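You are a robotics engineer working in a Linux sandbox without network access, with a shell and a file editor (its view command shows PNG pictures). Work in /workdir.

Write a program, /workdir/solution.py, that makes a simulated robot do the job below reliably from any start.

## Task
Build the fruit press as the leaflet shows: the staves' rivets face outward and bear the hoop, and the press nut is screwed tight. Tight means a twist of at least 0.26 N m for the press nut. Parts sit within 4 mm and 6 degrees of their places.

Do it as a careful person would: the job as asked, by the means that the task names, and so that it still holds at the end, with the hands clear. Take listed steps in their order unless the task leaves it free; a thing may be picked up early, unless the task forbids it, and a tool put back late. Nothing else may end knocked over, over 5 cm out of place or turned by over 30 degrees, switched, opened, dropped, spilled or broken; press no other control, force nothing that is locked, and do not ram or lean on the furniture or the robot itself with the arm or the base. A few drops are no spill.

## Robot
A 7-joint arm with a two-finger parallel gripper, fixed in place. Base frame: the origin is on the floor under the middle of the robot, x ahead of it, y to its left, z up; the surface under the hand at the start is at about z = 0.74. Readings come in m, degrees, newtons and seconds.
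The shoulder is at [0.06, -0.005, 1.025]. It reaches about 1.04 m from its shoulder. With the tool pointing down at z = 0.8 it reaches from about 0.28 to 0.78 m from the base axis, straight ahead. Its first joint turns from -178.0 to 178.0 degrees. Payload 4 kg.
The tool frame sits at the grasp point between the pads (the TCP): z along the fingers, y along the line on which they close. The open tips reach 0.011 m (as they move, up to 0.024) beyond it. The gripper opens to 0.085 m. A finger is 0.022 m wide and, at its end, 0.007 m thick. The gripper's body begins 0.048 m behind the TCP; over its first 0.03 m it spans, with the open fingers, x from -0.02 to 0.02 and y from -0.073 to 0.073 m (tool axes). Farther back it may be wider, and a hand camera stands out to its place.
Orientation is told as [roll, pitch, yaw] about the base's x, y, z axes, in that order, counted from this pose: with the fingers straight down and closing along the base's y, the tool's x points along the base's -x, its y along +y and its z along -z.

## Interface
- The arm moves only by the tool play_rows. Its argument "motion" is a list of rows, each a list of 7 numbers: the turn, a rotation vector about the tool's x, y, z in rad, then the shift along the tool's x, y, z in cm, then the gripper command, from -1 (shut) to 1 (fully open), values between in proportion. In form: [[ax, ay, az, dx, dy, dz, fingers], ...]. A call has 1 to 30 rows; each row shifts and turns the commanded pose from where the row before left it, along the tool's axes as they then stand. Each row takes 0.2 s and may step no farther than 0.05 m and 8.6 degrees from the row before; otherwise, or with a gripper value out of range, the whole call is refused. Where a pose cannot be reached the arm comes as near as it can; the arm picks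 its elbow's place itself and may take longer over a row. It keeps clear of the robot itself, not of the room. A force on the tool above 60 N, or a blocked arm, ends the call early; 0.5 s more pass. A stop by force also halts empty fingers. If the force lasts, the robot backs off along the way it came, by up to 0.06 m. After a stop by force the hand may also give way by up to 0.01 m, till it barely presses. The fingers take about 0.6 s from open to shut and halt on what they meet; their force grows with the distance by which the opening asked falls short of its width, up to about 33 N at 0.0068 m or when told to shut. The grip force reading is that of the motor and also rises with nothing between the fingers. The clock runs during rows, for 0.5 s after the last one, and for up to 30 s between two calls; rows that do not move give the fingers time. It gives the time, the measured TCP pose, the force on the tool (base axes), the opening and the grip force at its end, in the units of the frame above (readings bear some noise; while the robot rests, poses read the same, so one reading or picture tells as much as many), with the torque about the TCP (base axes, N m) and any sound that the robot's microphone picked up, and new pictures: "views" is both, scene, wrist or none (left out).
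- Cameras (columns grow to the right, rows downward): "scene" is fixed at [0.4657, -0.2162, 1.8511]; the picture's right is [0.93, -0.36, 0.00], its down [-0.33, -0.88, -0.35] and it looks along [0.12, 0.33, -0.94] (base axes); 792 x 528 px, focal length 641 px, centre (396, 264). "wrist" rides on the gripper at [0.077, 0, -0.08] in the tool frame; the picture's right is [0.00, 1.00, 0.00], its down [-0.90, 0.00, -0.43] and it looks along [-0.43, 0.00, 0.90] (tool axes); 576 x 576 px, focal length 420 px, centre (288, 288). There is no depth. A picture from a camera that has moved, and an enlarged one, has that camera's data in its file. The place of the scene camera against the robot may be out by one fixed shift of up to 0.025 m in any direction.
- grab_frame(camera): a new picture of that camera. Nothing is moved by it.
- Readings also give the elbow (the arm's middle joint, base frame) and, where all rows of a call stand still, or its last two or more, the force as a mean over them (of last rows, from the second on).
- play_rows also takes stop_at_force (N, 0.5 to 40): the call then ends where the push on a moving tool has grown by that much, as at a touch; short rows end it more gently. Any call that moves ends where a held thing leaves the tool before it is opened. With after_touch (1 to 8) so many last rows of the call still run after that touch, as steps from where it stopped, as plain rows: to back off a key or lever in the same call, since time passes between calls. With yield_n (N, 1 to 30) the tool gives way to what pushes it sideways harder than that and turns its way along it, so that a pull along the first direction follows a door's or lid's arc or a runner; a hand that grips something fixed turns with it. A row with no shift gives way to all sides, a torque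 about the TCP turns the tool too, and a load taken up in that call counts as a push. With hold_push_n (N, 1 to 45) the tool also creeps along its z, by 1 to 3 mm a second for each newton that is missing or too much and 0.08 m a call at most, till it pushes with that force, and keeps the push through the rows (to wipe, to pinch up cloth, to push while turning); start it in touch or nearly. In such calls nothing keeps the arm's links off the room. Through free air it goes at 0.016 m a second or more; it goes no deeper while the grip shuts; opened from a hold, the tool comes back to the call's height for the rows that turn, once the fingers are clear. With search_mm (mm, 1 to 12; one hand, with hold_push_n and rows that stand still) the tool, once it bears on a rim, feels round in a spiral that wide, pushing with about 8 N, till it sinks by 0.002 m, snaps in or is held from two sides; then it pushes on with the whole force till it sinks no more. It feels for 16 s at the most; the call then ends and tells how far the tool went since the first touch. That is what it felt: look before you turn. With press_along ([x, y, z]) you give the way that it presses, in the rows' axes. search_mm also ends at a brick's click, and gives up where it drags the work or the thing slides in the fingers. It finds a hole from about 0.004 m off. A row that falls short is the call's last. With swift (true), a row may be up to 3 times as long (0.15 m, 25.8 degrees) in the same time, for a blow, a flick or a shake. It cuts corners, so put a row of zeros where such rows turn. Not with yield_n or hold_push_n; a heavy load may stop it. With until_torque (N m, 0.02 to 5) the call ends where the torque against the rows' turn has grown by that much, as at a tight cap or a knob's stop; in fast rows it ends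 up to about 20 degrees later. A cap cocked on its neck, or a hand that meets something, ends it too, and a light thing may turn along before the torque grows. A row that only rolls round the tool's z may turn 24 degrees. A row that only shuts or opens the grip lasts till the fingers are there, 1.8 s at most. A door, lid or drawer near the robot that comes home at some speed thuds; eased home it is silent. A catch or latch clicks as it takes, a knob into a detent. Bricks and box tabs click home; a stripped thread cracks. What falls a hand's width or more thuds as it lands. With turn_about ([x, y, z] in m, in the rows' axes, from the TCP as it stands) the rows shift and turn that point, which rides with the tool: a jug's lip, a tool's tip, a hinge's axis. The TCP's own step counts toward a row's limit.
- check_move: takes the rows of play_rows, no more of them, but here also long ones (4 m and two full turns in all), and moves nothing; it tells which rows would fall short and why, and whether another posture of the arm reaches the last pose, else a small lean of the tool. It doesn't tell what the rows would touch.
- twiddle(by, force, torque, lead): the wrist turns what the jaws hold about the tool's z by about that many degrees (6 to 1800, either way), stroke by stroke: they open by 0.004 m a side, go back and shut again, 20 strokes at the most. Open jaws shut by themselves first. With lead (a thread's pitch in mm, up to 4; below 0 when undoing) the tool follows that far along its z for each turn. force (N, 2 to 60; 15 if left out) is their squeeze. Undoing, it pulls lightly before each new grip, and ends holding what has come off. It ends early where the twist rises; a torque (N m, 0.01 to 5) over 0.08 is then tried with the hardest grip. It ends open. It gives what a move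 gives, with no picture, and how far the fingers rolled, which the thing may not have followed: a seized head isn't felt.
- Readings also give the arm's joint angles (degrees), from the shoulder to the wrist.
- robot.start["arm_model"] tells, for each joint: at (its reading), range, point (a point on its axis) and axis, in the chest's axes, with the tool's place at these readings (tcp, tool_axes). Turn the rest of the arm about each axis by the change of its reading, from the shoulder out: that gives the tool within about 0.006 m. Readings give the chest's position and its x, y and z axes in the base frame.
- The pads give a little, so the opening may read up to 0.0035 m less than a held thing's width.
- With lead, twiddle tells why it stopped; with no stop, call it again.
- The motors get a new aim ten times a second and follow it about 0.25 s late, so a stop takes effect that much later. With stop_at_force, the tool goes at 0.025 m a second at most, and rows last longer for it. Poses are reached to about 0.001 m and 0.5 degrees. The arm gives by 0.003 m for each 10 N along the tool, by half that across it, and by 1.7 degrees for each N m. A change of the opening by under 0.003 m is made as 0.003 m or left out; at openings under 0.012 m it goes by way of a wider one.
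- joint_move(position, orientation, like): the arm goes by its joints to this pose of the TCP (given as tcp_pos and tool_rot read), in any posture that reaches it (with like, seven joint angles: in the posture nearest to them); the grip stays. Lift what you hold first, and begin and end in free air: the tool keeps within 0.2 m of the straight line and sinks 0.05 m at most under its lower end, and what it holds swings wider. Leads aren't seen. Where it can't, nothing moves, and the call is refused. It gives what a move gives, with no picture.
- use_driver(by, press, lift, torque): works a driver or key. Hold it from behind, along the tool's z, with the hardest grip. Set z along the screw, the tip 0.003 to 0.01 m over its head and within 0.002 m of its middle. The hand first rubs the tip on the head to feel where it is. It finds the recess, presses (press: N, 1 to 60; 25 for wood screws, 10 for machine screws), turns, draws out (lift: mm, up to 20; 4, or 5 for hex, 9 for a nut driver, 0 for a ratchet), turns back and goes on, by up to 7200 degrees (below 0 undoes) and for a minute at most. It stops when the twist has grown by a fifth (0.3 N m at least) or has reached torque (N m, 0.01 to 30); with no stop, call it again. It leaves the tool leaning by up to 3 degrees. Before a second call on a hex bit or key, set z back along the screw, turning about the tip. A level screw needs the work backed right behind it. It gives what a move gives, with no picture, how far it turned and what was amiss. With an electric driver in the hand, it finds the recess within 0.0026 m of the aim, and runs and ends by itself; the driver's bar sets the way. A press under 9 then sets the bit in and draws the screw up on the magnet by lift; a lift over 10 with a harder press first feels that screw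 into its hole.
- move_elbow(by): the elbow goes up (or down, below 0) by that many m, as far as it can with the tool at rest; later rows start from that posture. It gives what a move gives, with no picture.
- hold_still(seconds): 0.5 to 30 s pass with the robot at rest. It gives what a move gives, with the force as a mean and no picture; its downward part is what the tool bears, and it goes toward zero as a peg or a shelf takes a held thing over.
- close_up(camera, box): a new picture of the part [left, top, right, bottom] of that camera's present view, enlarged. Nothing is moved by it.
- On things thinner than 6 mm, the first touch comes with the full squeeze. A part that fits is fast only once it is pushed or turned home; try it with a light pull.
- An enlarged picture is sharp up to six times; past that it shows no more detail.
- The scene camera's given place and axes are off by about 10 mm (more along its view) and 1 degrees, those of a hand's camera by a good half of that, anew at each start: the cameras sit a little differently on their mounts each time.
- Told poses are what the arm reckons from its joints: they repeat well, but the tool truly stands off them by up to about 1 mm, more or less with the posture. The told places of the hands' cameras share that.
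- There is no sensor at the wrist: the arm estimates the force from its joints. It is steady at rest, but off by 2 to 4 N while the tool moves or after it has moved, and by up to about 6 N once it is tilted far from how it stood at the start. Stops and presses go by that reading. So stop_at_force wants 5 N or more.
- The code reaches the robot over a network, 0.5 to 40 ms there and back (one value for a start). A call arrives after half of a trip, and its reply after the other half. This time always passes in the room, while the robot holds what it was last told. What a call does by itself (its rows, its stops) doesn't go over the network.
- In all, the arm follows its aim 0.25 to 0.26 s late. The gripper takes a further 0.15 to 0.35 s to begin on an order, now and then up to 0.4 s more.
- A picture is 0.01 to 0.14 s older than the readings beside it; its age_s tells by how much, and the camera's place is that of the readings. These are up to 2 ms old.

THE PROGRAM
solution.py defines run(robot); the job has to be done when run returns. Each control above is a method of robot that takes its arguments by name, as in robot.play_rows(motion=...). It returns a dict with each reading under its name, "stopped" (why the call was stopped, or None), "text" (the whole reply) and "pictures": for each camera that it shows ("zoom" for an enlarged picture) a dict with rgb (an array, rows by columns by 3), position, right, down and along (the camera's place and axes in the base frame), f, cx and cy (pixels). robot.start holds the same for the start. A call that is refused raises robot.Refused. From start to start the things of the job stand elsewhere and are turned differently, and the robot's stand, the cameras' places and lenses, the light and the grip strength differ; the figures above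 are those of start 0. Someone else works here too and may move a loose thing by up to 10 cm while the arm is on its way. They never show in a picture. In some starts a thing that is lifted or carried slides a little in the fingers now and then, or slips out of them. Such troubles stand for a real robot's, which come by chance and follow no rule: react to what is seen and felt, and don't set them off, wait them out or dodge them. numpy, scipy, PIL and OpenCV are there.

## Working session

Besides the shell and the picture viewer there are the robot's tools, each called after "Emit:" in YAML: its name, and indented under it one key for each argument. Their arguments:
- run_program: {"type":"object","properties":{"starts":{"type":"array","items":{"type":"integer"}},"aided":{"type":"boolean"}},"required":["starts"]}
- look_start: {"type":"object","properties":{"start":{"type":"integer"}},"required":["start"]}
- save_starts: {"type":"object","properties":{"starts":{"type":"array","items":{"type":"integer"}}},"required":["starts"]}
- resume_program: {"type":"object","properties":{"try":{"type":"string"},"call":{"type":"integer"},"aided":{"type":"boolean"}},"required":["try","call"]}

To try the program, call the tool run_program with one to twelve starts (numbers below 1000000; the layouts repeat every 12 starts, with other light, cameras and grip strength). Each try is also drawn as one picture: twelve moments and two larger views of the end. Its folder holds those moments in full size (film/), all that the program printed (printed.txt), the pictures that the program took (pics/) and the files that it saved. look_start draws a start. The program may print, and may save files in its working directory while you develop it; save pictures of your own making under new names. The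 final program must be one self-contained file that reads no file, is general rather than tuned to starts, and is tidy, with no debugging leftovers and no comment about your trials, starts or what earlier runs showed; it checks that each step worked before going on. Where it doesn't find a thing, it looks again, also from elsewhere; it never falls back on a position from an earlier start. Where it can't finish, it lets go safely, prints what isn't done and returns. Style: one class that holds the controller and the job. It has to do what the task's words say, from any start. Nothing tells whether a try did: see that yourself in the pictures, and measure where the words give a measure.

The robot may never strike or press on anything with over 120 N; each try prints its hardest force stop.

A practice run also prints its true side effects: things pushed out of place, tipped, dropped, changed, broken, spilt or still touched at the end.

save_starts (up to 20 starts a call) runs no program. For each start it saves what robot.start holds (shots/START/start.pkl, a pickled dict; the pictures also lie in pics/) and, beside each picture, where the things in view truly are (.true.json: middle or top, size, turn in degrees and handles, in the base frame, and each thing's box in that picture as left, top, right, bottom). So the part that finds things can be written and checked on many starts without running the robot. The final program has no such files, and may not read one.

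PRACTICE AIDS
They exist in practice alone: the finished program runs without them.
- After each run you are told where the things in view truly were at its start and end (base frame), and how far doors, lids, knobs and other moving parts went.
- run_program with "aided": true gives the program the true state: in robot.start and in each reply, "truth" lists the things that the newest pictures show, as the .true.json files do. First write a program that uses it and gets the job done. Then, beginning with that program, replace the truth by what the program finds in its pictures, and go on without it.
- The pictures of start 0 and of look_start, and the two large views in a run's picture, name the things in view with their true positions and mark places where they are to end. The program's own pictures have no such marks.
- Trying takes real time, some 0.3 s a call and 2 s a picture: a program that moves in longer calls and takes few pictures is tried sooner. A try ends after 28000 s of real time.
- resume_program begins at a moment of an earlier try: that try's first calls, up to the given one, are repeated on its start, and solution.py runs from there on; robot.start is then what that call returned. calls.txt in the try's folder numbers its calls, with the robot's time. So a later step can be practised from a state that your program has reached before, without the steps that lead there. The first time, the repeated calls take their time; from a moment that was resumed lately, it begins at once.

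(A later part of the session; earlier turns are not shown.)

```bash
cd /workdir; cat src/55_plan.py; cat dev/h5.py
```

```text
    # ------------------------------------------------------------ planning

    def headroom(self, kind, T, cloud):
        """How far a part has to rise from T to be well above what stands close by."""
        skin = apply(T, SHAPES[kind].cloud)
        near = cloud[np.abs(cloud[:, :2] - T[:2, 3]).max(1) < 0.15]
        close = np.isfinite(cKDTree(skin[::3, :2]).query(near[:, :2], distance_upper_bound=0.04)[0])
        return max(0.045, near[close, 2].max(initial=0) + 0.024 - skin[:, 2].min())

    def site(self, kind, T, cloud, name, cost=0.0, entry=0.0, drop=0.0, lifts=None):
        """A place where a part lies or may be put.

        entry is how far above T the part first meets what guides it, and drop how far below T it comes to rest."""
        far = np.linalg.norm(cloud[:, :2] - T[:2, 3], axis=1)
        cloud = cloud[far < np.interp(cloud[:, 2] - self.press[2, 3], (-0.03, 0.1), (0.2, 0.5))]
        lifts = lifts or [Z * self.headroom(kind, T, cloud)]
        return Record(kind=kind, T=T, name=name, cost=cost, entry=entry, drop=drop, lifts=lifts, cloud=cloud, known={})

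    def things_near(self, part, reach):
        near = [p for p in without(self.parts, [part]) if apart(p.T, part.T)[0] < reach]
        return [placed(PRESS, self.press)] + [shapes_of([p]) for p in near]

    def source(self, part, T):
        """The site from which a loose part is taken if it lies at T; None if it cannot be lifted there."""
        first = way_out(part.kind, T, self.things_near(part, 0.22 + apart(T, part.T)[0]))
        if first is None:
            return None
        cloud = self.world([part]).cloud
        rise = self.headroom(part.kind, shift(*first) @ T, cloud) - 0.012
        return self.site(part.kind, T, cloud, 'source', lifts=[first, first + rise * Z])

    def vacant(self, part, T, margin):
        """Whether the part could come down to T without touching a loose part."""
        solids = shapes_of(p for p in without(self.loose(), [part]) if apart(p.T, T)[0] < 0.3)
        return all(gap_between(part.kind, shift(z=z) @ T, solids) > margin for z in (0, 0.02, 0.04, 0.07, 0.1))

    def seats(self, kind):
        """The places of a kind of part in the press; those of the blocks follow the plate's pegs."""
        base = self.press
        for plate in self.fitted('plate') if kind == 'block' else []:
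            base = pose((*plate.T[:2, 3], self.press[2, 3])) @ turn(Z, heading(plate.T[:3, 0]))
        return seats_of(kind, base)

    def goal_sites(self, part):
        """The free places of a part in the press, in each way that it may be turned there."""
        kind, cloud, sites = part.kind, self.world([part]).cloud, []
        taken = [p.T[:3, 3] for p in without(self.fitted(kind), [part])]
        drop, lead = WASHER_DROP * (kind == 'washer'), PLATE_LEAD * (kind == 'plate')
        for T in self.seats(kind):
            others = np.linalg.norm(np.reshape(taken, (-1, 3)) - T[:3, 3], axis=1)
            if others.min(initial=1) > 0.015 and self.vacant(part, T, MM):
                entry = (SEATS[kind][1] - SEATS[kind][0]) * MM + underside(kind, T) - drop
                site = self.site(kind, shift(z=drop) @ T @ turn(Z, lead), cloud, 'press', entry=entry, drop=drop)
                sites += [changed(site, T=site.T @ R, cost=0.3 * (R[2, 2] * part.T[2, 2] < -0.5))
                          for R in likenesses(kind)]
        return sites

    def rack_sites(self, part):
        """The free slots of the racks, for a stave with its rivet end up; toward the robot if it could not be seen."""
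        cloud, sites = self.world([part]).cloud, []
        for x, y in RACK_SLOTS:
            T = self.press @ shift(x * MM, y * MM, BOARD + 55 * MM)
            elsewhere = part is self.held or part.T[2, 2] < 0.9 or apart(part.T, T)[0] > 0.015
            if elsewhere and self.vacant(part, T, 6 * MM):
                site = self.site('stave', T, cloud, 'rack', 1.5 * (part.inspected and not part.sure), RACK_TOP - BOARD)
                sites += [site, changed(site, T=T @ turn(Z, np.pi), cost=0.0)]
        return sites

    def flat_sites(self, part, attitudes, margin=0.008):
        """Roomy spots in easy reach on the bare board or table, for a part in each attitude and turned all round."""
        kind, cloud, sites = part.kind, self.world([part]).cloud, []
        spots = apply(self.press, [(x, y, 0) for x in steps(0.52, 0.02) for y in steps(0.2, 0.02) + 0.06])
        spots[:, 2] = ground(self.press, spots)
        obstacles = cKDTree(cloud[:, :2])
        for R, k in itertools.product(attitudes, range(12)):
            R = turn(Z, k * np.pi / 6) @ R
            outline_points = apply(R, SHAPES[kind].cloud)[::len(SHAPES[kind].cloud) // 30, :2]
            room = obstacles.query(spots[:, None, :2] + outline_points, distance_upper_bound=0.1)[0].min(1)
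            awkward = np.abs(np.linalg.norm(spots[:, :2], axis=1) - 0.56) / 0.2 + 3 * np.exp(-room / 0.025)
            awkward += (spots[:, 2] < self.press[2, 3] + BOARD) * 0.3
            for i in peaks(spots, (room > margin) / (1 + awkward), 0.12, 3):
                T = pose(spots[i] + Z * (underside(kind, R) + 3 * MM)) @ R
                sites.append(self.site(kind, T, cloud, 'flat', 0.5 * awkward[i], drop=3 * MM))
        return sites

    def rough_costs(self, site, poses):
        """For many grasps at once, a lower bound of what it costs to use them at a site."""
        tools = site.T @ poses
        leans = np.arccos(np.clip(-tools[:, 2, 2], -1, 1))
        reach = np.linalg.norm(tools[:, :3, 3] - self.arm.lengths[2] * tools[:, :3, 2] - self.arm.shoulder, axis=1)
        possible = (leans < STEEPEST) & (reach < 0.985 * sum(self.arm.lengths[:2]))
        return np.where(possible, site.cost + (leans / rad(65)) ** 2, np.inf)

    def access(self, site, grasp, width):
        """How deep a grasp may go at a site with a wide and with a narrow gap, and what reaching there costs."""
        T = site.T @ grasp
        key = (np.rint(T * 2000).astype(int).tobytes(), width)
        if key not in site.known:
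            site.known[key] = self.try_access(site, T, width) or (-1, -1, np.inf)
        return site.known[key]

    def try_access(self, site, T, width, gap=NARROW_GAP):
        """The same for a pose of the tool; None if the hand or the arm has no room there."""
        span = apply(T, hand_corners(width))
        margin = 0.3 * MM if site.kind == 'washer' else 1.5 * MM
        depth = ((span[:, 2] - ground(self.press, span) - margin) / -T[2, 2]).min()
        local = apply(inv(T), site.cloud)
        heights, local = site.cloud[local[:, 2] > -0.3, 2], local[local[:, 2] > -0.3]
        narrow = min(depth, free_depth(local, width, gap))
        if narrow < DEPTHS[0]:
            return None
        there = T @ shift(z=min(narrow, 0.015))
        reached = [posture(self.arm, P) for P in (there, there @ shift(z=-STANDOFF), shift(*site.lifts[-1]) @ there)]
        if any(q is None or effort(q, reached[0][0]) > 1.2 for q, _ in reached):
            return None
        _, elbow, wrist = forward(self.arm, reached[0][0])
        forearm = shape(drums=np.r_[(elbow + wrist) / 2, unit(elbow - wrist), self.arm.lengths[1] / 2 + 0.04, 0.06])
        if distances(site.cloud[site.cloud[:, 2] > wrist[2] - 0.08], forearm).min(initial=1) < 0.01:
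            return None
        above = local[heights > span[:, 2].min() - 0.03]
        for a, b in zip([np.zeros(3)] + site.lifts, site.lifts):
            for share in spread(0, 1, 0.009 / np.linalg.norm(b - a))[1:]:
                narrow = min(narrow, free_depth(above - (a + share * (b - a)) @ T[:3, :3], width, gap))
        cost = 0.5 * max(strain for _, strain in reached)
        cost += 1.5 * sum(apart(T, P)[1] < rad(12) and (np.abs(apply(inv(T), P[:3, 3])) < (0.01, 0.01, 0.04)).all()
                          for P in self.mishaps)
        if site.entry:
            cost += min(self.blindness(site, T @ shift(z=min(narrow, 0.008)), width) / (0.5 * MM), 6)
        return min(narrow, free_depth(local, width, WIDE_GAP)), narrow, cost

    def blindness(self, site, tool, width):
        """How far out the wrist camera may be about where the held part's foot is, just before it enters its guide."""
        raised = shift(z=site.entry + 7 * MM)
        tool, T = raised @ tool, raised @ site.T
        view = Record(eye=tool @ self.mount, **self.lens, hand=placed(hand_in_view(width), tool))
        blockers = join(placed(only(RING, 'drums'), self.press),
                        *[placed(only(SHAPES[p.kind], 'boxes'), p.T) for p in self.fitted()])
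        t = trace(placed(only(body_of(site.kind), 'wire', 'rods', 'balls', 'boxes', 'drums'), T), view, blockers)

        def slides(points):
            swing = np.cross(tool[:3, 1], points - tool[:3, 3])
            return np.stack(np.broadcast_arrays(swing, tool[:3, 0], tool[:3, 2]), -2)

        J = dot(slides(t.points), ways_across(view, t)[:, None])
        foot = slides(T[:3, 3] - Z * underside(site.kind, T))[:, :2]
        certainty = J.T @ J / (0.5 * MM) ** 2 + np.diag(np.array([0.1, 0.005, 0.005]) ** -2)
        return np.sqrt(np.trace(foot.T @ np.linalg.inv(certainty) @ foot))

    def transfer(self, source, targets, ceiling, onward=None, grasps=None):
        """The cheapest way, below the ceiling, to take a part from its source to one of the targets with one grasp.

        onward(target) is the cost of going on from there."""
        grasps, later = grasps or grasps_of(source.kind), {}
        least = grasps.costs.min(1)
        taking = least + self.rough_costs(source, grasps.poses)
        bounds = np.array([taking + self.rough_costs(t, grasps.poses) for t in targets]).reshape(-1, len(least))
        queue = [(bounds[t, g], 0, t, g) for t, g in zip(*np.nonzero(bounds < ceiling))]
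        heapq.heapify(queue)
        while queue:
            cost, stage, t, g = heapq.heappop(queue)
            if cost > ceiling:
                break
            wide, narrow, extra = self.access(source, grasps.poses[g], grasps.widths[g])
            limit = 1.0
            if stage:
                _, limit, more = self.access(targets[t], grasps.poses[g], grasps.widths[g])
                extra += more
            holds = np.where(DEPTHS <= min(narrow, limit), grasps.costs[g] + 0.6 * (DEPTHS > wide), np.inf)
            depth = DEPTHS[np.argmin(holds)]
            if stage == 3 or (stage == 2 and onward is None):
                return Record(source=source, target=targets[t], grasp=grasps.poses[g] @ shift(z=depth),
                              width=grasps.widths[g], gap=WIDE_GAP if depth <= wide else NARROW_GAP, cost=cost)
            if stage == 2:
                later[t] = later[t] if t in later else onward(targets[t])
                extra += later[t]
            cost = bounds[t, g] - least[g] + holds.min() + extra
            if cost < ceiling:
                heapq.heappush(queue, (cost, stage + 1, t, g))
        return None

    def upright_sites(self, part):
        """Places where a part can wait, the right way up, for a better grasp."""
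        if part.kind == 'stave':
            return self.rack_sites(part)
        return self.flat_sites(part, [UPSIDE_DOWN if part.T[2, 2] < 0 and part.kind not in ONE_WAY_UP else np.eye(4)])

    def lying_sites(self, part):
        return self.flat_sites(part, LYING.get(part.kind, []))

    def onward(self, targets, ceiling, otherwise=np.inf):
        """A function that tells what it costs to go on from a site to the best of the targets."""
        def cost(site):
            move = self.transfer(changed(site, T=shift(z=-site.drop) @ site.T, cost=0.0), targets, ceiling)
            return 0.25 * move.cost if move else otherwise
        return cost

    def at_rest(self, part, T, things):
        """The pose in which a part that has slid to T comes to lie."""
        if part.kind != 'stave':
            return T
        R = LYING['stave'][int(T[2, 1] < 0)]
        height = ground(self.press, T[:3, 3]) + underside('stave', R)
        flat = shift(*T[:2, 3], height) @ turn(Z, heading(T[:3, 2]) - heading(R[:3, 2])) @ R
        return flat if min(gap_between('stave', flat, s) for s in things) > -MM else T

    def crowding(self, part, cloud):
        """A function that tells how hemmed in, or how far off, the part would be at a pose."""
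        heights = cloud[:, 2] - self.press[2, 3]
        trees = {level: [cKDTree(cloud[heights > level + above, :2]) for above in (3 * MM, 25 * MM)]
                 for level in (TABLE, BOARD)}

        def cost(T):
            points = apply(T, SHAPES[part.kind].cloud[::7])[:, :2]
            low, tall = trees[BOARD if ground(self.press, T[:3, 3]) > self.press[2, 3] + TABLE + MM else TABLE]
            near = np.exp(-low.query(points)[0] / 0.012) + np.exp(-tall.query(points)[0] / 0.03)
            crosswise = abs(np.cross(T[:3, 2], unit(T[:3, 3] * (1, 1, 0)))[2])
            return near.mean() + max(np.hypot(*T[:2, 3]) - 0.68, 0) / 0.2 * (0.6 + crosswise)
        return cost

    def pushes(self, part):
        """The pushes that the hand has room for, with how much freer each leaves the part, the best first."""
        things, cloud, options = self.things_near(part, 0.35), self.world([part]).cloud, []
        crowding, chance = self.crowding(part, cloud), np.random.default_rng(part.moves)
        back = inv(self.press)
        brink = min(TABLE_FRONT + 0.04, apply(back, part.T[:3, 3])[1] - 3 * MM)
        for spot, inward, way in push_lines(part.kind, part.T):
            poses = list(itertools.islice(sliding(part.kind, part.T, spot, inward, way, things), 24))
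            for count in (n for n in (2, 3, 5, 8, 12, 17, 24) if n <= len(poses)):
                after = self.at_rest(part, poses[count - 1], things)
                if apply(back, after[:3, 3])[1] > brink:
                    top = min(spot[2], apply(after @ inv(part.T), spot)[2])
                    options.append(Record(gain=crowding(part.T) - crowding(after) - 0.7 * count * PUSH_STEP,
                                          line=(*spot[:2], round(top, 3), *way),
                                          slide=way * (count * PUSH_STEP + RUN_UP), after=after))

        @functools.cache
        def tools(line):
            way = np.array(line[3:])
            return [(tool, free_slide(tool, way, cloud)) for tool in pushing_poses(part.kind, part.T, line[:3], way)]

        for push in sorted(options, key=lambda push: chance.uniform(0, 0.03 * part.moves) - push.gain):
            site = self.site(part.kind, part.T, cloud, 'push', lifts=[push.slide])
            for tool in (tool for tool, room in tools(push.line) if room >= np.linalg.norm(push.slide)):
                _, depth, cost = self.try_access(site, tool, 0.0, 0.0) or (-1, -1, np.inf)
                if depth >= 0 and cost < 1.5:
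                    yield changed(push, part=part, grasp=inv(part.T) @ tool, way='push')
                    break

    def freeing_push(self, part):
        """A push along the ground after which a part can be grasped."""
        spots = self.flat_sites(part, LYING['stave'] if part.kind == 'stave' else [pose(axes=part.T[:3, :3])])
        for push in itertools.islice(self.pushes(part), 10):
            site = push.gain > 0 and self.source(part, push.after)
            if site and (self.transfer(site, spots, 4.5)
                         or self.transfer(site, spots, 4.0, grasps=rough_grasps(part.kind, push.after, NARROW_GRASP))):
                return push
        return None

    def easing_push(self, part):
        """A push along the ground that leaves a part clearly freer, while that has not been tried too often."""
        push = next(self.pushes(part), None) if part.moves < 10 else None
        return push if push and push.gain > 0.05 else None

    def rough_move(self, part, widest):
        """A move that takes a part as it lies to a roomy spot."""
        source, spots = self.source(part, part.T), self.flat_sites(part, [pose(axes=part.T[:3, :3])], 0.02)
        onward = self.onward(self.upright_sites(part), 4.0, 1.5)
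        move = source and self.transfer(source, spots, 12.0, onward, rough_grasps(part.kind, part.T, widest))
        return move and changed(move, part=part, way='rough')

    def next_move(self, parts, their_turn=True):
        """The best move that brings one of the parts nearer to its place, or into it if it is their turn; or None.

        A part goes to its place, else to where it can wait upright, else to where it can lie, the easy ways first."""
        def rank(part):
            return part.setbacks // 2, not guided(part.kind, inv(self.press) @ part.T), -part.T[2, 3]

        options, finders = [], (self.goal_sites, self.upright_sites, self.lying_sites)
        for part in sorted(parts, key=rank):
            if source := self.source(part, part.T):
                options.append((part, source, [functools.cache(functools.partial(f, part)) for f in finders]))
        for ceilings, onward_ceiling in (({0: 4.0, 1: 4.5}, 4.0), ({2: 5.5}, 4.0), ({0: 8.0, 1: 8.0, 2: 9.0}, 8.0)):
            for (part, source, sites), (stage, ceiling) in itertools.product(options, ceilings.items()):
                onward = self.onward(sites[stage - 1](), onward_ceiling) if stage else None
                move = (stage or (part.sure and their_turn)) and self.transfer(source, sites[stage](), ceiling, onward)
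                if move:
                    return changed(move, part=part, way='firm')
        resorts = (lambda p: self.rough_move(p, NARROW_GRASP if p.kind == 'stave' else FULL_OPENING),
                   self.freeing_push, self.easing_push, lambda p: self.rough_move(p, FULL_OPENING))
        return next(filter(None, (resort(part) for resort in resorts for part in parts)), None)

    def refuge(self):
        """The best site at which the held part can be left with the grasp as it is, from a little height if need be."""
        part, grasp = self.held, inv(self.held.in_hand)
        known = self.upright_sites(part) + self.lying_sites(part) if part.firm else []
        flat = self.flat_sites(part, [pose(axes=part.T[:3, :3])], 0.02)
        raised = [[changed(s, T=shift(z=z) @ s.T, drop=s.drop + z) for s in flat] for z in (0, 0.01, 0.025)]
        for sites in [known] + raised:
            costs = [self.grasp_cost(site, grasp, self.reading['width']) for site in sites]
            if min(costs, default=np.inf) < np.inf:
                return sites[np.argmin(costs)]
        raise RuntimeError(f'there is nowhere to put the {part.kind} down')

    def grasp_cost(self, site, grasp, width):
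        """What it costs to be at a site with a grasp that is no longer free to choose."""
        cost = self.rough_costs(site, grasp[None])[0]
        _, depth, more = self.access(site, grasp, width) if cost < np.inf else (-1, -1, 0)
        return cost + more if depth > -1.5 * MM else np.inf
from pv import *
import re
ENDS=border(rectangle(0,0,30,9),55,1,1.7,1.5);ENDS=join(ENDS,placed(ENDS,UPSIDE_DOWN))
TIPS=np.array([(x,y,z) for x in (-12.5,12.5) for y in (-2.5,2.5) for z in (-53,53)])*MM
def hold(B,view,ends=0,tips=0):
    part, back, pivot = B.held, inv(view.tool), shift(z=0.012)
    own = changed(view, eye=B.mount, hand=placed(view.hand, back),maps={})
    blockers = placed(only(B.world(), 'boxes', 'drums'), back)
    body=join(SLAT,ENDS) if ends else SLAT
    s, give = placed(body, inv(pivot) @ part.in_hand), (0.002, 0.012, 0.002, 0.0008, 0.0001, 0.0008)
    def settled(start, trust):
        T = fit(s, start, [own], (2, 1.2, 0.8, 0.6), blockers, give, 1e-6)[0] @ inv(pivot) @ part.in_hand
        core = apply(T, CORES[part.kind])[None]
        alike = likeness('wood', [own], core, blockers, 1)[0] if part.kind == 'stave' else 1
        c=edge_credit(part.kind, T, [own], blockers, trust) * min(1, 0.3 + 0.8 * alike)
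        if tips: c*=0.8+0.2*likeness('pale wood',[own],apply(T,TIPS)[:,None],blockers,0.01).min()
        return c, T
    slides = twist_grid(ry=rad(steps(14, 2)), x=steps(0.015, 0.0015), z=steps(0.015, 0.0015))
    best = settled(pivot, 0.7)
    needed = best[0] + 0.06
    for start in [pivot @ turn(Y, angle) for angle in rad([0, -30, 30]) if needed < 0.82]:
        scores = rate(s, start, [own], slides, 1.0 * MM, blockers)
        for i in peaks(slides * (0, 0.05, 0, 1, 0, 1), scores, 4 * MM, 6):
            credit_there, T = settled(nudged(start, slides[i]), 0.2)
            worth = credit_there - 5 * np.linalg.norm(slides[i, 3:])
            needed, best = (worth, (credit_there, T)) if worth > needed else (needed, best)
    return best
def crop(v,B,Ts,size=230,k=3.,mask=None):
    T=v.tool@Ts[0];down=-np.sign(T[2,2]);px,_=project(v,apply(T,(0,0,down*.055)))
    M=np.array([[k,0,size/2-k*px[0]],[0,k,size*.55-k*px[1]]]);im=cv2.warpAffine(v.rgb,M,(size,size),flags=cv2.INTER_CUBIC)
    im=(255*(im/255.)**.75).astype(np.uint8)
    for j,T in enumerate(Ts):
        t=trace(placed(join(ENDS,only(SLAT,'boxes')),v.tool@T),v)
        for p in t.pixels: cv2.circle(im,tuple(int(x*16) for x in M@np.r_[p,1]),14,[(255,0,255),(0,255,0),(0,200,255)][j],-1,cv2.LINE_AA,4)
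    return im
if __name__=='__main__':
  ims=[];rows=[]
  for r in sys.argv[2:]:
    L=open(rundir(r)+'/log.txt').read()
    for seg in L.split('CHECKPOINT')[1:]:
        m=re.search(r'MOVE stave>(\w+) firm c\S+ (w\d+)',seg);ns=re.findall(r'p(\d+) sight',seg)
        if not(m and ns): continue
        for n in ns:
            v,B=shot(r,n);res=[hold(B,v,**k) for k in ({},dict(ends=1),dict(ends=1,tips=1))]
            down=-np.sign((v.tool@res[0][1])[2,2]);feet=[apply(v.tool@T,(0,0,down*.055)) for c,T in res]
            d=[1000*np.linalg.norm((f-feet[0])[:2]) for f in feet[1:]]
            print(r[-2:],n,m[1],m[2],len(ns),np.round([c for c,T in res],2),np.round(d,1),flush=True)
            if max(d)>0.8:
                im=crop(v,B,[T for c,T in res]);cv2.putText(im,f'{r[-2:]}:{n}',(3,14),0,.5,(255,255,255),1);ims.append(im)
  mont(ims,f'/workdir/tmp/{sys.argv[1]}.png',8,1)
```

```bash
cd /workdir; sed -n 1,230p src/36_parts.py
```

```text
def board_tint(views, press):
    """The log colour of the bare grey board."""
    spots = apply(press, [(x, y, BOARD) for x in steps(0.42, 0.02) for y in steps(0.14, 0.02) if np.hypot(x, y) > 0.13])
    seen = [(view, project(view, spots)[0]) for view in views]
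    return np.median(np.concatenate([sample(view.light, pixels[in_sight(view, pixels)]) for view, pixels in seen]), 0)


def in_sight(view, pixels, margin=2):
    return within(view, pixels, margin) & (sample(hand_mask(view), pixels) > 0)


def showing(views, point, most=12):
    """The views that have the point in sight, the sharpest first."""
    scales = []
    for view in views:
        pixel, depth = project(view, point[None])
        scales.append((view.f / depth * in_sight(view, pixel, 10))[0])
    return [views[k] for k in np.argsort(scales)[::-1][:most] if scales[k] > 0]


def finish_mask(view, finish):
    """Where a view shows this finish."""
    if finish not in view.maps:
        red, green, blue = np.moveaxis(cv2.GaussianBlur(view.light, (0, 0), 0.8) - view.grey, 2, 0)
        warm, yellow = red - green, green - blue
        if finish == 'dotted':
            grey = view.light.mean(2)
            size = int(view.f * 0.017) // 2 * 2 + 1
            strokes = [np.ones((1, size)), np.ones((size, 1)), np.eye(size - 2), np.eye(size - 2)[::-1]]
            pit = np.min([cv2.morphologyEx(grey, cv2.MORPH_BLACKHAT, k.astype(np.uint8)) for k in strokes], 0)
            dots = (pit > 0.1) & (pit >= cv2.dilate(pit, np.ones((3, 3), np.uint8))) & (warm < 0.36)
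            mask = cv2.boxFilter(dots.astype(np.float32), -1, (3 * size, 3 * size), normalize=False) > 2.5
        else:
            mask = {'pale wood': (warm > 0.12) & (warm < 0.45) & (yellow > 0.17) & (green > -1.15),
                    'brown wood': (warm > 0.24) & (warm < 0.56) & (yellow > 0.14) & (green < -0.1),
                    'wood': (warm > 0.1) & (yellow > 0.1), 'red': warm > 0.44,
                    'iron': (np.abs(warm) < 0.17) & (np.abs(yellow) < 0.17) & (green < -0.3),
                    'brass': (warm > 0.06) & (warm < 0.36) & (yellow > 0.22)}[finish]
        view.maps[finish] = mask.astype(np.uint8)
    return view.maps[finish]


def likeness(finish, views, points, blockers=None, trust=0.0):
    """For each row of points, the share of their sightings that show this finish."""
    total, count = np.full(len(points), float(trust)), np.full(len(points), 1e-3 + trust)
    for view in views:
        rows = np.flatnonzero(within(view, project(view, points.mean(1))[0], -60))
        pixels = project(view, points[rows])[0]
        seen = in_sight(view, pixels)
        if blockers is not None:
            seen[seen] = ~hidden(points[rows][seen], view.eye[:3, 3], blockers)
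        total[rows] += (sample(finish_mask(view, finish), pixels) * seen).sum(1)
        count[rows] += seen.sum(1)
    return total / count


def segments(view, press):
    """The straight edges of a view that lie over the table: the rays to their ends and the normals of their planes."""
    if 'segments' not in view.maps:
        detector = cv2.createLineSegmentDetector(cv2.LSD_REFINE_STD, 0.8, 0.6, 1.0)
        found = detector.detect(np.ascontiguousarray(view.rgb[..., 0]))[0]
        ends = np.zeros((0, 2, 2)) if found is None else found.reshape(-1, 2, 2).astype(float)
        middles, along = ends.mean(1), ends[:, 1] - ends[:, 0]
        spots = on_level(view, middles, press[2, 3] + BOARD)
        length = np.linalg.norm(along, axis=1) * project(view, spots)[1] / view.f
        local = apply(inv(press), spots)
        keep = (length > 0.013) & (sample(hand_mask(view), middles) > 0)
        keep &= (np.abs(local[:, :2] - (0, 0.07)) < (0.75, 0.36)).all(1)
        across = unit(along[:, ::-1] * (1, -1)) * 2.5
        sides = sample(view.light, np.stack([middles + across, middles - across]))
        keep &= (sides[..., 0] - sides[..., 2]).max(0) > 0.35
        ends = rays(view, ends[keep])
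        view.maps['segments'] = ends, unit(np.cross(ends[:, 0], ends[:, 1]))
    return view.maps['segments']


def crossings(a, b, press):
    """The lines in space, as pairs of ends, that an edge of the view a and one of the view b may both show."""
    (ends_a, planes_a), (ends_b, planes_b) = segments(a, press), segments(b, press)
    from_a, from_b = a.eye[:3, 3], b.eye[:3, 3]
    depths = (planes_b @ (from_b - from_a)) / (ends_a @ planes_b.T + 1e-12)
    heights = from_a[2] + depths * ends_a[..., 2:] - press[2, 3]
    fine = ((heights > TABLE - 12 * MM) & (heights < 0.1)).all(1) & (np.abs(planes_a @ planes_b.T) < 0.96)
    i, j = np.nonzero(fine)
    line = from_a + depths[i, :, j][..., None] * ends_a[i]
    other_depths = (planes_a[i] @ (from_a - from_b))[:, None] / (dot(ends_b[j], planes_a[i, None]) + 1e-12)
    other = from_b + ends_b[j] * other_depths[..., None]
    length, way = np.linalg.norm(line[:, 1] - line[:, 0], axis=1), unit(line[:, 1] - line[:, 0])
    low, high = np.sort(dot(other - line[:, :1], way[:, None]), 1).T
    shared, whole = np.minimum(high, length) - np.maximum(low, 0), np.maximum(high, length) - np.minimum(low, 0)
    keep = (shared > 0.014) & (shared > 0.55 * whole) & (whole < 0.12)
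    span = np.c_[np.minimum(low, 0), np.maximum(high, length)]
    return (line[:, :1] + span[..., None] * way[:, None])[keep]


def mean_support(views, points, tangents, tolerance, facing=None):
    """Edge support over all views for each row of points; facing(eye) tells which of them can be seen from there."""
    total, count = np.zeros(len(points)), np.full(len(points), 0.8 * points.shape[1])
    for view in views:
        rows = np.flatnonzero(within(view, project(view, points.mean(1))[0], -30))
        if len(rows):
            value, seen = support(view, points[rows], tangents[rows], tolerance)
            weight = seen if facing is None else seen * facing(view.eye[:3, 3], rows)
            total[rows] += (value * weight).sum(1)
            count[rows] += weight.sum(1)
    return total / count


def lines_in_space(views, press, known, most):
    """The best supported straight edges that are not those of the known shapes."""
    pairs = itertools.combinations(views, 2)
    lines = np.concatenate([np.zeros((0, 2, 3))] + [crossings(a, b, press) for a, b in pairs])
    if not len(lines):
        return []
    way, length = unit(lines[:, 1] - lines[:, 0]), np.linalg.norm(lines[:, 1] - lines[:, 0], axis=1)
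    points = lines[:, :1] + (lines[:, 1:] - lines[:, :1]) * np.linspace(0.08, 0.92, 5)[:, None]
    apart_from_known = cKDTree(known.cloud).query(points, distance_upper_bound=4.5 * MM)[0]
    keep = np.isinf(apart_from_known).mean(1) > 0.3
    lines, way, length, points = lines[keep], way[keep], length[keep], points[keep]
    worth = mean_support(views, points, np.broadcast_to(way[:, None], points.shape), 0.8 * MM)
    worth = worth * (worth > 0.17) * np.sqrt(length)
    chosen = []
    while len(chosen) < most and len(worth) and worth.max() > 0:
        k = np.argmax(worth)
        chosen.append(lines[k])
        offset = lines - lines[k].mean(0)
        along = offset @ way[k]
        beside = np.linalg.norm(offset - along[..., None] * way[k], axis=2).max(1)
        worth[(beside < 4 * MM) & (np.abs(along.mean(1)) < 0.5 * length[k] + 0.25 * length)] = 0
    return chosen


def box_support(views, centres, axes, half, tolerance):
    """Edge support of many boxes of one size; the rows of axes are each box's own axes."""
    spots, ways, faces = [], [], []
    for k, i, j in itertools.product(range(3), (-1, 1), (-1, 1)):
        n1, n2 = i * np.eye(3)[(k + 1) % 3], j * np.eye(3)[(k + 2) % 3]
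        count = int(np.clip(round(half[k] / 0.011), 1, 4))
        for along in (np.arange(count) + 0.5) / count * 2 - 1:
            spots.append((n1 + n2) * (half - 0.4 * MM) + np.eye(3)[k] * half * along)
            ways.append(np.eye(3)[k])
            faces.append((n1, n2))
    spots, faces = np.array(spots), np.array(faces)

    def facing(eye, rows):
        look = unit((axes[rows] @ (eye - centres[rows])[..., None])[..., 0])
        return np.maximum(look @ faces[:, 0].T, look @ faces[:, 1].T) > 0.15

    return mean_support(views, centres[:, None] + spots @ axes, np.array(ways) @ axes, tolerance, facing)


def boxes_on(line, half, edges, press):
    """Centres and axes of the boxes above the ground that have the line in an edge along one of the given axes."""
    way, length = unit(line[1] - line[0]), np.linalg.norm(line[1] - line[0])
    level = unit(np.cross(way, Z if abs(way[2]) < 0.9 else X))
    centres, axes = [np.zeros((0, 3))], [np.zeros((0, 3, 3))]
    for k in edges:
        spare = 2 * half[k] - length
        if -8 * MM < spare < 1.45 * half[k]:
            slides = np.linspace(-spare / 2, spare / 2, 1 if spare < 5 * MM else 2 if spare < 12 * MM else 4)
            roll, hand, slide = (g.reshape(-1, 1) for g in np.meshgrid(np.arange(24) * np.pi / 12, (-1, 1), slides))
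            first = level * np.cos(roll) + np.cross(way, level) * np.sin(roll)
            second = np.cross(way, first)
            centres.append(line.mean(0) + way * slide + first * half[(k + 1) % 3] + hand * second * half[(k + 2) % 3])
            axes.append(np.roll(np.stack([np.broadcast_to(way, first.shape), first, second], 1), k, 1))
    centres, axes = np.concatenate(centres), np.concatenate(axes)
    tips = centres[:, None] + (np.array(list(itertools.product((-1, 1), repeat=3))) * half) @ axes
    lowest = np.where(apply(inv(press), tips)[..., 1] > TABLE_FRONT, tips[..., 2] - press[2, 3] - TABLE, 0).min(1)
    keep = (lowest > -5 * MM) & (lowest < 0.085) & (centres[:, 2] > ground(press, centres))
    return centres[keep], axes[keep]


def peaks(places, scores, radius, most):
    """Indices of the best scores, no two of them from places nearer than the radius, and not too many from one spot."""
    scores, chosen = scores.copy(), []
    while len(chosen) < most and len(scores) and scores.max() > 0:
        chosen.append(np.argmax(scores))
        away = np.linalg.norm(places - places[chosen[-1]], axis=1)
        scores *= (away >= radius) * np.where(away < 0.035, 0.88, 1.0)
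    return chosen


def box_guesses(kind, lines, views, press, most):
    """Likely poses of staves or blocks along the lines."""
    half = SHAPES[kind].boxes[0, 12:] + 0.7 * MM
    options = [boxes_on(line, half, (2,) if kind == 'stave' else (0, 1, 2), press) for line in lines]
    centres, axes = (np.concatenate(column) for column in zip((np.zeros((0, 3)), np.zeros((0, 3, 3))), *options))
    alike = likeness(FINISHES[kind], views, centres[:, None] + CORES[kind] @ axes)
    centres, axes, alike = centres[alike > 0.4], axes[alike > 0.4], alike[alike > 0.4]
    scores = box_support(views, centres, axes, half, 1.0 * MM) * alike
    return [pose(centres[k], axes[k].T) for k in peaks(centres, scores * (scores > 0.1), 5 * MM, most)]


def climb(s, T, views, blockers, tilt, reach):
    """Improves the pose of a shape by trying many small changes, ever finer."""
    chance = np.random.default_rng(0)
    for share in (1.0, 0.7, 0.45, 0.3, 0.2):
        twists = chance.uniform(-1, 1, (300, 6)) * share * np.array([tilt, tilt, tilt, reach, reach, 1.5 * reach])
        twists[0], twists[1:60, :3] = 0, 0
        T, _ = best_of(s, T, views, twists, max(1.0 * MM, 0.45 * share * reach), blockers)
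    return T


def round_guesses(kind, cells, views, press, blockers, most):
    """Likely poses of a round part that stands or lies on one of the cells."""
    s = SHAPES[kind]
    body = shape(wire=s.wire[:len(s.wire) - len(MARKS.get(kind, shape()).wire)], rods=s.rods[:1], drums=s.drums[:2])
    cells = np.c_[cells[:, :2], ground(press, cells)]
    cells = cells[likeness(FINISHES[kind], views, cells[:, None] + CORES[kind][:4] * (1, 1, 0) + 0.012 * Z) > 0.28]
    lying = [turn(Z, k * np.pi / 12) @ turn(Y, np.pi / 2) for k in range(12) if kind == 'drain tube']
    options = []
    for R, extra in itertools.product([np.eye(4)] + lying, (0, 0.008, 0.017)):
        here = placed(body, R)
        points, tangents, _ = outline(here, 9.0 * Z)
        keep = np.flatnonzero(~hidden(points, 9.0 * Z, here))
        keep = keep[np.linspace(0, len(keep) - 1, 20).astype(int)]
        centres = cells + (extra - apply(R, s.cloud)[:, 2].min()) * Z
        ways = np.broadcast_to(tangents[keep], (len(cells), 20, 3))
        scores = mean_support(views, centres[:, None] + points[keep], ways, 2 * MM)
        best = np.argsort(-scores)[:300]
        scores = scores[best] * likeness(FINISHES[kind], views, centres[best, None] + apply(R, CORES[kind]))
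        options += [(scores[k], shift(*centres[best[k]]) @ R) for k in peaks(centres[best], scores, 0.02, most)]
    guesses, tilt = [], min(0.45, 0.013 / np.linalg.norm(body.wire[:, :3], axis=1).max())
    for k in peaks(np.array([T[:3, 3] for _, T in options]), np.array([score for score, _ in options]), 0.012, most):
        T = options[k][1]
        near = showing(views, T[:3, 3], 9)
        if kind != 'press nut':
            T = climb(body, T, near, blockers, tilt, 0.006)
```

```bash
cd /workdir; cat src/30_vision.py; cat src/25_things.py
```

```text
# ---------------------------------------------------------------- pictures

def make_view(picture, eye, hand=None, grey=0.0):
    """A picture with its camera's pose; hand holds the solids that ride along in front of the camera."""
    light = np.log(picture['rgb'].astype(np.float32) + 20.0)
    return Record(rgb=picture['rgb'], light=cv2.GaussianBlur(light, (0, 0), 0.7), f=picture['f'], eye=eye,
                  centre=np.array([picture['cx'], picture['cy']]) - 0.5, size=np.array(picture['rgb'].shape[1::-1]),
                  hand=hand or shape(), grey=grey, maps={})


def camera_pose(picture):
    return frame(picture['position'], picture['along'], picture['right'])


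def project(view, points):
    local = (np.asarray(points) - view.eye[:3, 3]) @ view.eye[:3, :3]
    depth = np.maximum(local[..., 2], 1e-3)
    return local[..., :2] / depth[..., None] * view.f + view.centre, depth


def rays(view, pixels):
    flat = (np.asarray(pixels, float) - view.centre) / view.f
    return unit(np.concatenate([flat, np.ones(flat.shape[:-1] + (1,))], -1)) @ view.eye[:3, :3].T


def on_level(view, pixels, z):
    d = rays(view, pixels)
    return view.eye[:3, 3] + d * ((z - view.eye[2, 3]) / np.minimum(d[..., 2], -1e-3))[..., None]


def within(view, pixels, margin=2):
    return ((pixels >= margin) & (pixels <= view.size - 1 - margin)).all(-1)


def zoom_box(view, point, radius):
    """The square of a picture that holds a ball of this radius round the point."""
    pixel, depth = project(view, point)
    half = int(np.clip(radius * view.f / depth, 50, view.size.min() // 2))
    u, v = np.clip(np.round(pixel), half, view.size - half)
    return [int(u - half), int(v - half), int(u + half), int(v + half)]


def sample(image, pixels):
    flat = np.asarray(pixels, np.float32).reshape(-1, 2)
    grid = np.pad(flat, ((0, -len(flat) % 256 or 256), (0, 0))).reshape(-1, 256, 2)
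    values = cv2.remap(image, grid, None, cv2.INTER_LINEAR, borderMode=cv2.BORDER_REPLICATE)
    return values.reshape((-1,) + image.shape[2:])[:len(flat)].reshape(np.shape(pixels)[:-1] + image.shape[2:])


def hidden(points, eye, solids, skin=0.5 * MM):
    """Which points have one of the solids, less its outer skin, between them and the eye."""
    out = np.zeros(len(points), bool)
    if not len(points):
        return out
    d = points - eye
    axis = unit(d.mean(0))
    cone, depth = np.arccos(np.clip(unit(d) @ axis, -1, 1)).max(), np.linalg.norm(d, axis=1).max()

    def in_line(centres, radii):
        far = np.linalg.norm(centres - eye, axis=1)
        off = np.arccos(np.clip((centres - eye) @ axis / far, -1, 1))
        return (far - radii < depth) & ((far < radii) | (off < cone + np.arcsin(np.minimum(radii / far, 1))))

    boxes = solids.boxes[in_line(solids.boxes[:, :3], np.linalg.norm(solids.boxes[:, 12:], axis=1))]
    if len(boxes):
        axes, half = boxes[:, 3:12].reshape(-1, 3, 3), boxes[:, 12:, None] - skin
        start = axes @ (eye - boxes[:, :3])[:, :, None]
        along = axes @ d.T + 1e-12
        a, b = (-half - start) / along, (half - start) / along
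        out |= (np.maximum(np.minimum(a, b).max(1), 0) < np.minimum(np.maximum(a, b).min(1), 1)).any(0)
    for drum in solids.drums[in_line(solids.drums[:, :3], np.linalg.norm(solids.drums[:, 6:], axis=1))]:
        start, z, half, radius = eye - drum[:3], drum[3:6], drum[6] - skin, drum[7] - skin
        sz, dz = start @ z, d @ z + 1e-12
        a, b, c = dot(d, d) - dz * dz + 1e-12, d @ start - sz * dz, start @ start - sz * sz - radius * radius
        root = np.sqrt(np.maximum(b * b - a * c, 0))
        t0, t1 = (-half - sz) / dz, (half - sz) / dz
        enter, leave = np.maximum((-b - root) / a, np.minimum(t0, t1)), np.minimum((-b + root) / a, np.maximum(t0, t1))
        out |= np.maximum(enter, 0) < np.minimum(leave, 1)
    return out


def outline(s, eye):
    """The edge points of a shape that face the eye, their tangents, and the way to an edge's brighter side if known."""
    p, t, n1, n2, rounding = s.wire[:, :3], s.wire[:, 3:6], s.wire[:, 6:9], s.wire[:, 9:12], s.wire[:, 12:]
    look = unit(eye - p)
    f1, f2 = dot(look, n1), dot(look, n2)
    crease = np.minimum(f1, f2) > 0.08
    side = unit(np.cross(t, look))
    side *= np.sign(dot(side, n1 + n2))[:, None]
    bulge = np.where(crease[:, None], unit(n1 + n2), side)
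    higher = (n1[:, 2] - n2[:, 2]) * crease
    brighter = (n1 - n2) * (np.sign(higher) * (np.abs(higher) > 0.5))[:, None]
    keep = np.maximum(f1, f2) > 0.12
    points, tangents = [(p + rounding * bulge)[keep]], [t[keep]]
    for rod in s.rods:
        length = np.linalg.norm(rod[3:6] - rod[:3])
        axis, count = (rod[3:6] - rod[:3]) / length, max(2, int(length / (5 * MM)))
        off = eye - rod[:3] - axis * ((eye - rod[:3]) @ axis)
        if np.linalg.norm(off) > max(1.2 * rod[6], 0.2 * np.linalg.norm(eye - rod[:3])):
            near = rod[6] / np.linalg.norm(off)
            for sign in (-1, 1):
                out = unit(off) * near + sign * np.cross(axis, unit(off)) * np.sqrt(1 - near * near)
                points.append(rod[:3] + rod[6] * out + np.outer((np.arange(count) + 0.5) / count * length, axis))
                tangents.append(np.tile(axis, (count, 1)))
    for ball in s.balls:
        axes = frame(ball[:3], eye - ball[:3], (0.3, 0.5, 0.01))[:3, :3]
        radial = np.array([axes @ bearing(a) for a in np.arange(12) * np.pi / 6])
        points.append(ball[:3] + ball[3] * radial)
        tangents.append(np.cross(axes[:, 2], radial))
    points, tangents = np.concatenate(points), np.concatenate(tangents)
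    return points, tangents, np.pad(brighter[keep], ((0, len(points) - keep.sum()), (0, 0)))


def trace(s, view, blockers=None):
    """Where the visible edges of a placed shape lie in a view."""
    eye = view.eye[:3, 3]
    points, tangents, brighter = outline(s, eye)
    pixels, depth = project(view, points)
    keep = within(view, pixels, 4) & (depth > 0.03)
    keep[keep] = ~hidden(points[keep], eye, s)
    keep[keep] = ~hidden(points[keep], eye, view.hand, -2 * MM)
    if blockers is not None:
        keep[keep] = ~hidden(points[keep], eye, blockers)
    points, pixels, depth = points[keep], pixels[keep], depth[keep]
    along = unit(project(view, points + tangents[keep] * 1e-4)[0] - pixels)
    across = np.c_[-along[:, 1], along[:, 0]]
    sign = np.sign(np.round(dot(project(view, points + brighter[keep] * 1e-3)[0] - pixels, across), 6))
    return Record(points=points, pixels=pixels, along=along, across=across, sign=sign, scale=view.f / depth)


def edge_profiles(view, t, offsets):
    """Edge strength (0 to 1) across each traced point, at offsets given in pixels."""
    span = np.clip(0.8 * MM * t.scale, 1.0, 3.0)[:, None]
    steps = np.r_[offsets[0] - 1, offsets, offsets[-1] + 1]
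    centre = t.pixels[:, None] + t.across[:, None] * steps[None, :, None]
    strips = sample(view.light, np.stack([centre + (t.along * span * k)[:, None] for k in (-2, -1, 0, 1, 2)]))
    slopes = strips[:, :, 2:] - strips[:, :, :-2]
    slope = slopes.mean(0)
    grey = slope.mean(-1)
    size = np.sqrt(grey ** 2 + 4 * slope.var(-1)) - 0.5 * slopes.mean(-1).std(0)
    size = np.maximum(size, 0) * np.where(grey * t.sign[:, None] < 0, 0.4, 1.0)
    return size / (size + 0.06)


def nearest_edges(view, t, reach):
    """For each traced point: how far across it (m) the likeliest edge lies, and how clear that edge is."""
    width = max(2.5, reach * np.median(t.scale))
    offsets = np.arange(-int(width) - 2, int(width) + 3, dtype=float)
    strength = edge_profiles(view, t, offsets)
    middle = strength[:, 1:-1]
    peaks = middle * (middle >= strength[:, :-2]) * (middle > strength[:, 2:])
    best = np.argmax(peaks * np.exp(-0.5 * (offsets[1:-1] / width) ** 2), 1)
    rows = np.arange(len(best))
    left, top, right = (strength[rows, best + k] / (1 - strength[rows, best + k]) for k in range(3))
    fine = np.clip(0.5 * (right - left) / np.maximum(2 * top - left - right, 1e-6), -0.5, 0.5)
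    return (offsets[best + 1] + fine) / t.scale, peaks[rows, best]


def ways_across(view, t):
    """The directions in space in which a shift moves each traced point across its edge."""
    return np.c_[t.across, -dot(t.across, (t.pixels - view.centre) / view.f)] @ view.eye[:3, :3].T


def edge_pulls(s, view, reach, blockers=None):
    """Traced points, the world directions in which their edges were found, the distances and the edges' clearness."""
    t = trace(s, view, blockers)
    if len(t.points) < 3:
        return np.zeros((0, 3)), np.zeros((0, 3)), np.zeros(0), np.zeros(0)
    return t.points, ways_across(view, t), *nearest_edges(view, t, reach)


def robust_solve(J, misses, weights, stiffness, target, scale):
    """Least squares with a pull of each unknown toward its target; misses beyond the scale count less and less."""
    x = np.zeros(J.shape[1])
    for width in (2 * scale, scale, scale, scale):
        w = weights / (1 + ((misses - J @ x) / width) ** 2) ** 2 / scale ** 2
        x = np.linalg.solve((J.T * w) @ J + np.diag(stiffness), J.T @ (w * misses) + stiffness * target)
    return x


def fit(s, T, views, reaches=(3, 2, 1.2, 0.8), blockers=None, give=(0.3, 0.3, 0.3, 0.02, 0.02, 0.02), slack=0.3 * MM):
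    """Moves a shape from the pose T till its edges lie on those of the views.

    reaches: how far (mm) each round looks for edges; give: how freely it turns about and shifts along x, y, z;
    slack: how far each camera's place may be out. Returns the pose and the share of the edges that were found."""
    start, found = T, 0.0
    s = only(s, 'wire', 'rods', 'balls', 'boxes', 'drums')
    for reach in reaches:
        here = placed(s, T)
        pulls = [p for p in (edge_pulls(here, view, reach * MM, blockers) for view in views) if len(p[0])]
        if not pulls:
            return T, 0.0
        points, ways, misses, clear = (np.concatenate(column) for column in zip(*pulls))
        owner = np.repeat(np.arange(len(pulls)), [len(p[0]) for p in pulls])
        shifts = np.zeros((len(points), len(pulls), 3))
        shifts[np.arange(len(points)), owner] = ways
        J = np.c_[np.cross(points - T[:3, 3], ways), ways, shifts.reshape(len(points), -1)]
        back = np.r_[rotvec(start[:3, :3] @ T[:3, :3].T), start[:3, 3] - T[:3, 3], np.zeros(3 * len(pulls))]
        stiffness = np.r_[give, [slack] * 3 * len(pulls)] ** -2.0
        x = robust_solve(J, misses, clear ** 2, stiffness, back, 0.5 * reach * MM)
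        T = nudged(T, x[:6])
        found = np.mean(np.minimum(clear / 0.5, 1) * np.exp(-0.5 * ((misses - J @ x) / (0.6 * MM)) ** 2))
    return T, found


# ---------------------------------------------------------------- the press, its parts and the hand
# The press's frame: origin in the middle of the socket ring's top, x along the board toward the washer's stand,
# y away from the spout. Every part's frame has its origin in the middle and z up as the part is fitted.

TABLE, BOARD, RACK_TOP = -69 * MM, -58 * MM, -42 * MM
BOARD_HALF = np.array([430, 165]) * MM
TABLE_FRONT, SOCKET_RADIUS = -209 * MM, 61.5 * MM
RACK_SLOTS = [(-273 + 56 * k, y) for y in (5, 95) for k in range(-2, 3)]
RIVET = np.array([0, 7.5, 25]) * MM
NUT_BAR = 5 * MM


def decagon(apothem):
    return [bearing(np.pi / 5 * k)[:2] * apothem / np.cos(np.pi / 10) for k in range(10)]


RING = join(border(decagon(70.4), 0), border(decagon(52.6), 0, -1),
            ring_of(border(rectangle(0, 61.5, 30.8, 9.8), 0, -1), 10),
            rim(100, -6, step=8), rim(97, -6, out=-1, step=8), only(cylinder(7, -22, 154), 'rods', 'drums', 'cloud'))
RACKS = join(*[cuboid((-410, -136), (y - 14, y + 14), (-58, -42), 1, 8) for y in (5, 95)],
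             *[border(rectangle(x, y, 32.5, 11), -42, -1) for x, y in RACK_SLOTS])
BOARD_EDGE = border(rectangle(0, 0, 860, 330), -58, step=12)
STANDS = join(cylinder(6.5, -58, -40, at=(-360, -95)), cuboid((368, 388), (-95, -55), (-58, -50), 1))
LEDGES = join(border(rectangle(0, 0, 860, 330), -58, step=4), edge((-700, -209, -69), (700, -209, -69), Z, -Y))
PAN = join(ring_of(only(cuboid((-17, 17), (52.6, 70.4), (-22, 0)), 'cloud'), 10), wall(97, 100, -23, -6, 32),
           only(cylinder(94, -30, -22), 'drums', 'cloud'),
           only(cuboid((-5, 5), (-131, -98), (-32, -13)), 'boxes', 'cloud'))
FOOT = join(cuboid((-12, 12), (92, 114), (-58, -50), 1), cuboid((-12, 12), (70, 92), (-58, -30), 1))
PRESS = join(RING, RACKS, BOARD_EDGE, STANDS, shape(cloud=LEDGES.wire[:, :3]), PAN,
             ring_of(only(FOOT, 'boxes', 'cloud'), 3),
             block_of((-430, 430), (-165, 165), (-69, -58)), block_of((-800, 800), (-209, 500), (-100, -69)))

SLAT = cuboid((-15, 15), (-4.5, 4.5), (-55, 55), 1.7, 4)
RIVET_HEAD = placed(cylinder(3.5, 4.5, 10.5, 2), shift(z=RIVET[2]) @ turn(X, -np.pi / 2))
NUT_ARM = join(only(placed(cylinder(5, 16, 46), shift(z=NUT_BAR) @ turn(Y, np.pi / 2)), 'rods', 'drums', 'cloud'),
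               only(cylinder(8, -3, 13, at=(54, 0)), 'cloud'), shape(balls=np.array([54, 0, 5, 8.8]) * MM))
# What shows how a round part is turned.
MARKS = {'hoop': ring_of(cuboid((71, 98), (-6, 6), (-9, 9), 1.7, 4), 2), 'press nut': ring_of(NUT_ARM, 2),
         'plate': join(*[cylinder(3, -4, 3, 2, (x, y)) for x in (-15, 15) for y in (-32, 32)])}
SHAPES = {
    'drain tube': join(cylinder(13, -42.5, 42.5, 3), bore(7.7, -42.5, 42.5)),
    'stave': join(SLAT, RIVET_HEAD),
    'hoop': join(only(cylinder(72, -9, 9, 7), 'wire', 'rods'), bore(68.8, -9, 9, 7), wall(68.8, 72, -9, 9, 24),
                 MARKS['hoop']),
    'plate': join(cylinder(54, -16, -4), cylinder(16, -4, 16, 3), bore(7.5, -16, 16), MARKS['plate']),
    'block': join(cuboid((-27, 27), (-11, 11), (-18, 18), 0.9, 4),
                  *[rim(3.6, up * 18, up, 0, 1.5, (x, 0)) for x in (-15, 15) for up in (-1, 1)]),
    'thrust disc': join(cylinder(29, -6, 6, 4), bore(7.4, -6, 6)),
    'washer': join(cylinder(18, -1.5, 1.5, 3), bore(7.6, -1.5, 1.5)),
    'press nut': join(cylinder(16, -15, 15, 3), bore(7.5, -15, 15), MARKS['press nut']),
}
# The parts in the leaflet's order.
COUNTS = {'drain tube': 1, 'stave': 10, 'hoop': 1, 'plate': 1, 'block': 2, 'thrust disc': 1, 'washer': 1,
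          'press nut': 1}
FINISHES = {'drain tube': 'dotted', 'stave': 'pale wood', 'hoop': 'red', 'plate': 'pale wood', 'block': 'brown wood',
            'thrust disc': 'iron', 'washer': 'brass', 'press nut': 'red'}


def shapes_of(parts):
    """The parts as one shape, each where it lies."""
    return join(*[placed(SHAPES[p.kind], p.T) for p in parts])


def circle(radius, z):
    return [radius * bearing(a) + z * Z for a in rad([0, 90, 180, 270, 45, 135, 225, 315])]


# Points that lie well inside a part's outline from wherever it is seen.
CORES = {kind: np.array(points) * MM for kind, points in {
    'drain tube': [(0, 0, z) for z in (-28, -14, 0, 14, 28)],
    'stave': [(x, 0, z) for x in (-9, 9) for z in (-47, -16, 8, 47)],
    'hoop': circle(70.4, 3), 'plate': circle(44, -6), 'block': [(x, 0, z) for x in (-22, 0, 22) for z in (-9, 9)],
    'thrust disc': circle(19, 3), 'washer': circle(13, 1), 'press nut': circle(10, -3)}.items()}

FULL_OPENING = 85.2 * MM


def fingertip(opening):
    """How far the fingertips reach beyond the TCP."""
    return np.sqrt((56.7 * MM) ** 2 - (opening / 2 - 5.5 * MM) ** 2) - 32 * MM


@functools.cache
def hand_shape(opening_mm):
    """The gripper with its cameras and the wrist, in the tool's frame."""
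    pad, tip = opening_mm / 2, fingertip(opening_mm * MM) / MM
    crank = rad(38 - 0.48 * opening_mm)

    def link(a, b, half_width):
        a, b = np.array([0, *a]), np.array([0, *b])
        half = np.linalg.norm(b - a) / 2 + 4
        bar = block_of((-half_width, half_width), (-6, 6), (-half, half))
        return placed(bar, frame((a + b) / 2 * MM, b - a, X))

    finger = join(block_of((-11, 11), (pad, pad + 7), (tip - 38, tip)),
                  block_of((-7.5, 7.5), (pad + 7, pad + 13.5), (tip - 38, tip - 6)),
                  link((pad + 8, tip - 44), (pad + 27, tip - 49), 14), link((pad + 6, tip - 54), (13, -80), 19.5),
                  link((pad + 27, tip - 50), (30.6 + 32 * np.cos(crank), -85 + 32 * np.sin(crank)), 14))
    return join(ring_of(finger, 2),
                block_of((-20, 20), (-26, 26), (-70, -48)), block_of((-20, 20), (-44, 44), (-100, -64)),
                block_of((-14, 14), (-66, 66), (-96, -72)), block_of((-57, -32), (-15, 15), (-122, -80)),
                block_of((62, 98), (-15, 15), (-120, -82)), block_of((30, 75), (-8, 8), (-135, -100)),
                block_of((25, 76), (-46, 46), (-172, -134)),
                shape(drums=[np.r_[0, 0, -0.148, Z, 0.050, 0.039], np.r_[0, 0, -0.275, Z, 0.077, 0.050]]))


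def hand_at(opening):
    return hand_shape(int(round(min(opening, FULL_OPENING) / MM)))


def hand_in_view(opening):
    """The fingers and the palm, which the wrist camera sees."""
    return shape(boxes=hand_at(opening).boxes[:13])


def distances(points, solids):
    """From each point to the nearest of the solids; below zero inside one."""
    best = np.full(len(points), 9.0)
    if len(solids.boxes):
        axes = solids.boxes[:, 3:12].reshape(-1, 3, 3)
        over = np.abs(axes @ points.T - axes @ solids.boxes[:, :3, None]) - solids.boxes[:, 12:, None]
        best = (np.sqrt((np.maximum(over, 0) ** 2).sum(1)) + np.minimum(over.max(1), 0)).min(0)
    for drum in solids.drums:
        d = points - drum[:3]
        along = d @ drum[3:6]
        a, b = np.abs(along) - drum[6], np.sqrt(np.maximum(dot(d, d) - along ** 2, 0)) - drum[7]
        best = np.minimum(best, np.hypot(np.maximum(a, 0), np.maximum(b, 0)) + np.minimum(np.maximum(a, b), 0))
    return best


def corners(solids):
    """Points that span the solids."""
    signs = np.array(list(itertools.product((-1, 1), repeat=3)))
    points = [box[:3] + (signs * box[12:]) @ box[3:12].reshape(3, 3) for box in solids.boxes]
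    for drum in solids.drums:
        ring = [np.r_[bearing(a)[:2] * drum[7], z * drum[6]] for a in np.arange(12) * np.pi / 6 for z in (-1, 1)]
        points.append(apply(frame(drum[:3], drum[3:6], (0.8, 0.5, 0.3)), ring))
    return np.concatenate(points)


def ground(press, points):
    """Height of the board or the table under each point."""
    local = apply(inv(press), points)
    return press[2, 3] + np.where((np.abs(local[..., :2]) < BOARD_HALF).all(-1), BOARD, TABLE)


def clearance(solids, T, cloud, press, horizon=0.05):
    """How near the solids, set at the pose T, come to the cloud or the ground, up to the horizon."""
    if not hasattr(solids, 'span'):
        solids.span = corners(solids)
    span = apply(T, solids.span)
    gap = min(horizon, (span[:, 2] - ground(press, span)).min())
    near = cloud[((cloud > span.min(0) - horizon) & (cloud < span.max(0) + horizon)).all(1)]
    near = apply(inv(T), near)
    near = near[((near > solids.span.min(0) - horizon) & (near < solids.span.max(0) + horizon)).all(1)]
    return min(gap, distances(near, solids).min()) if len(near) else gap
```

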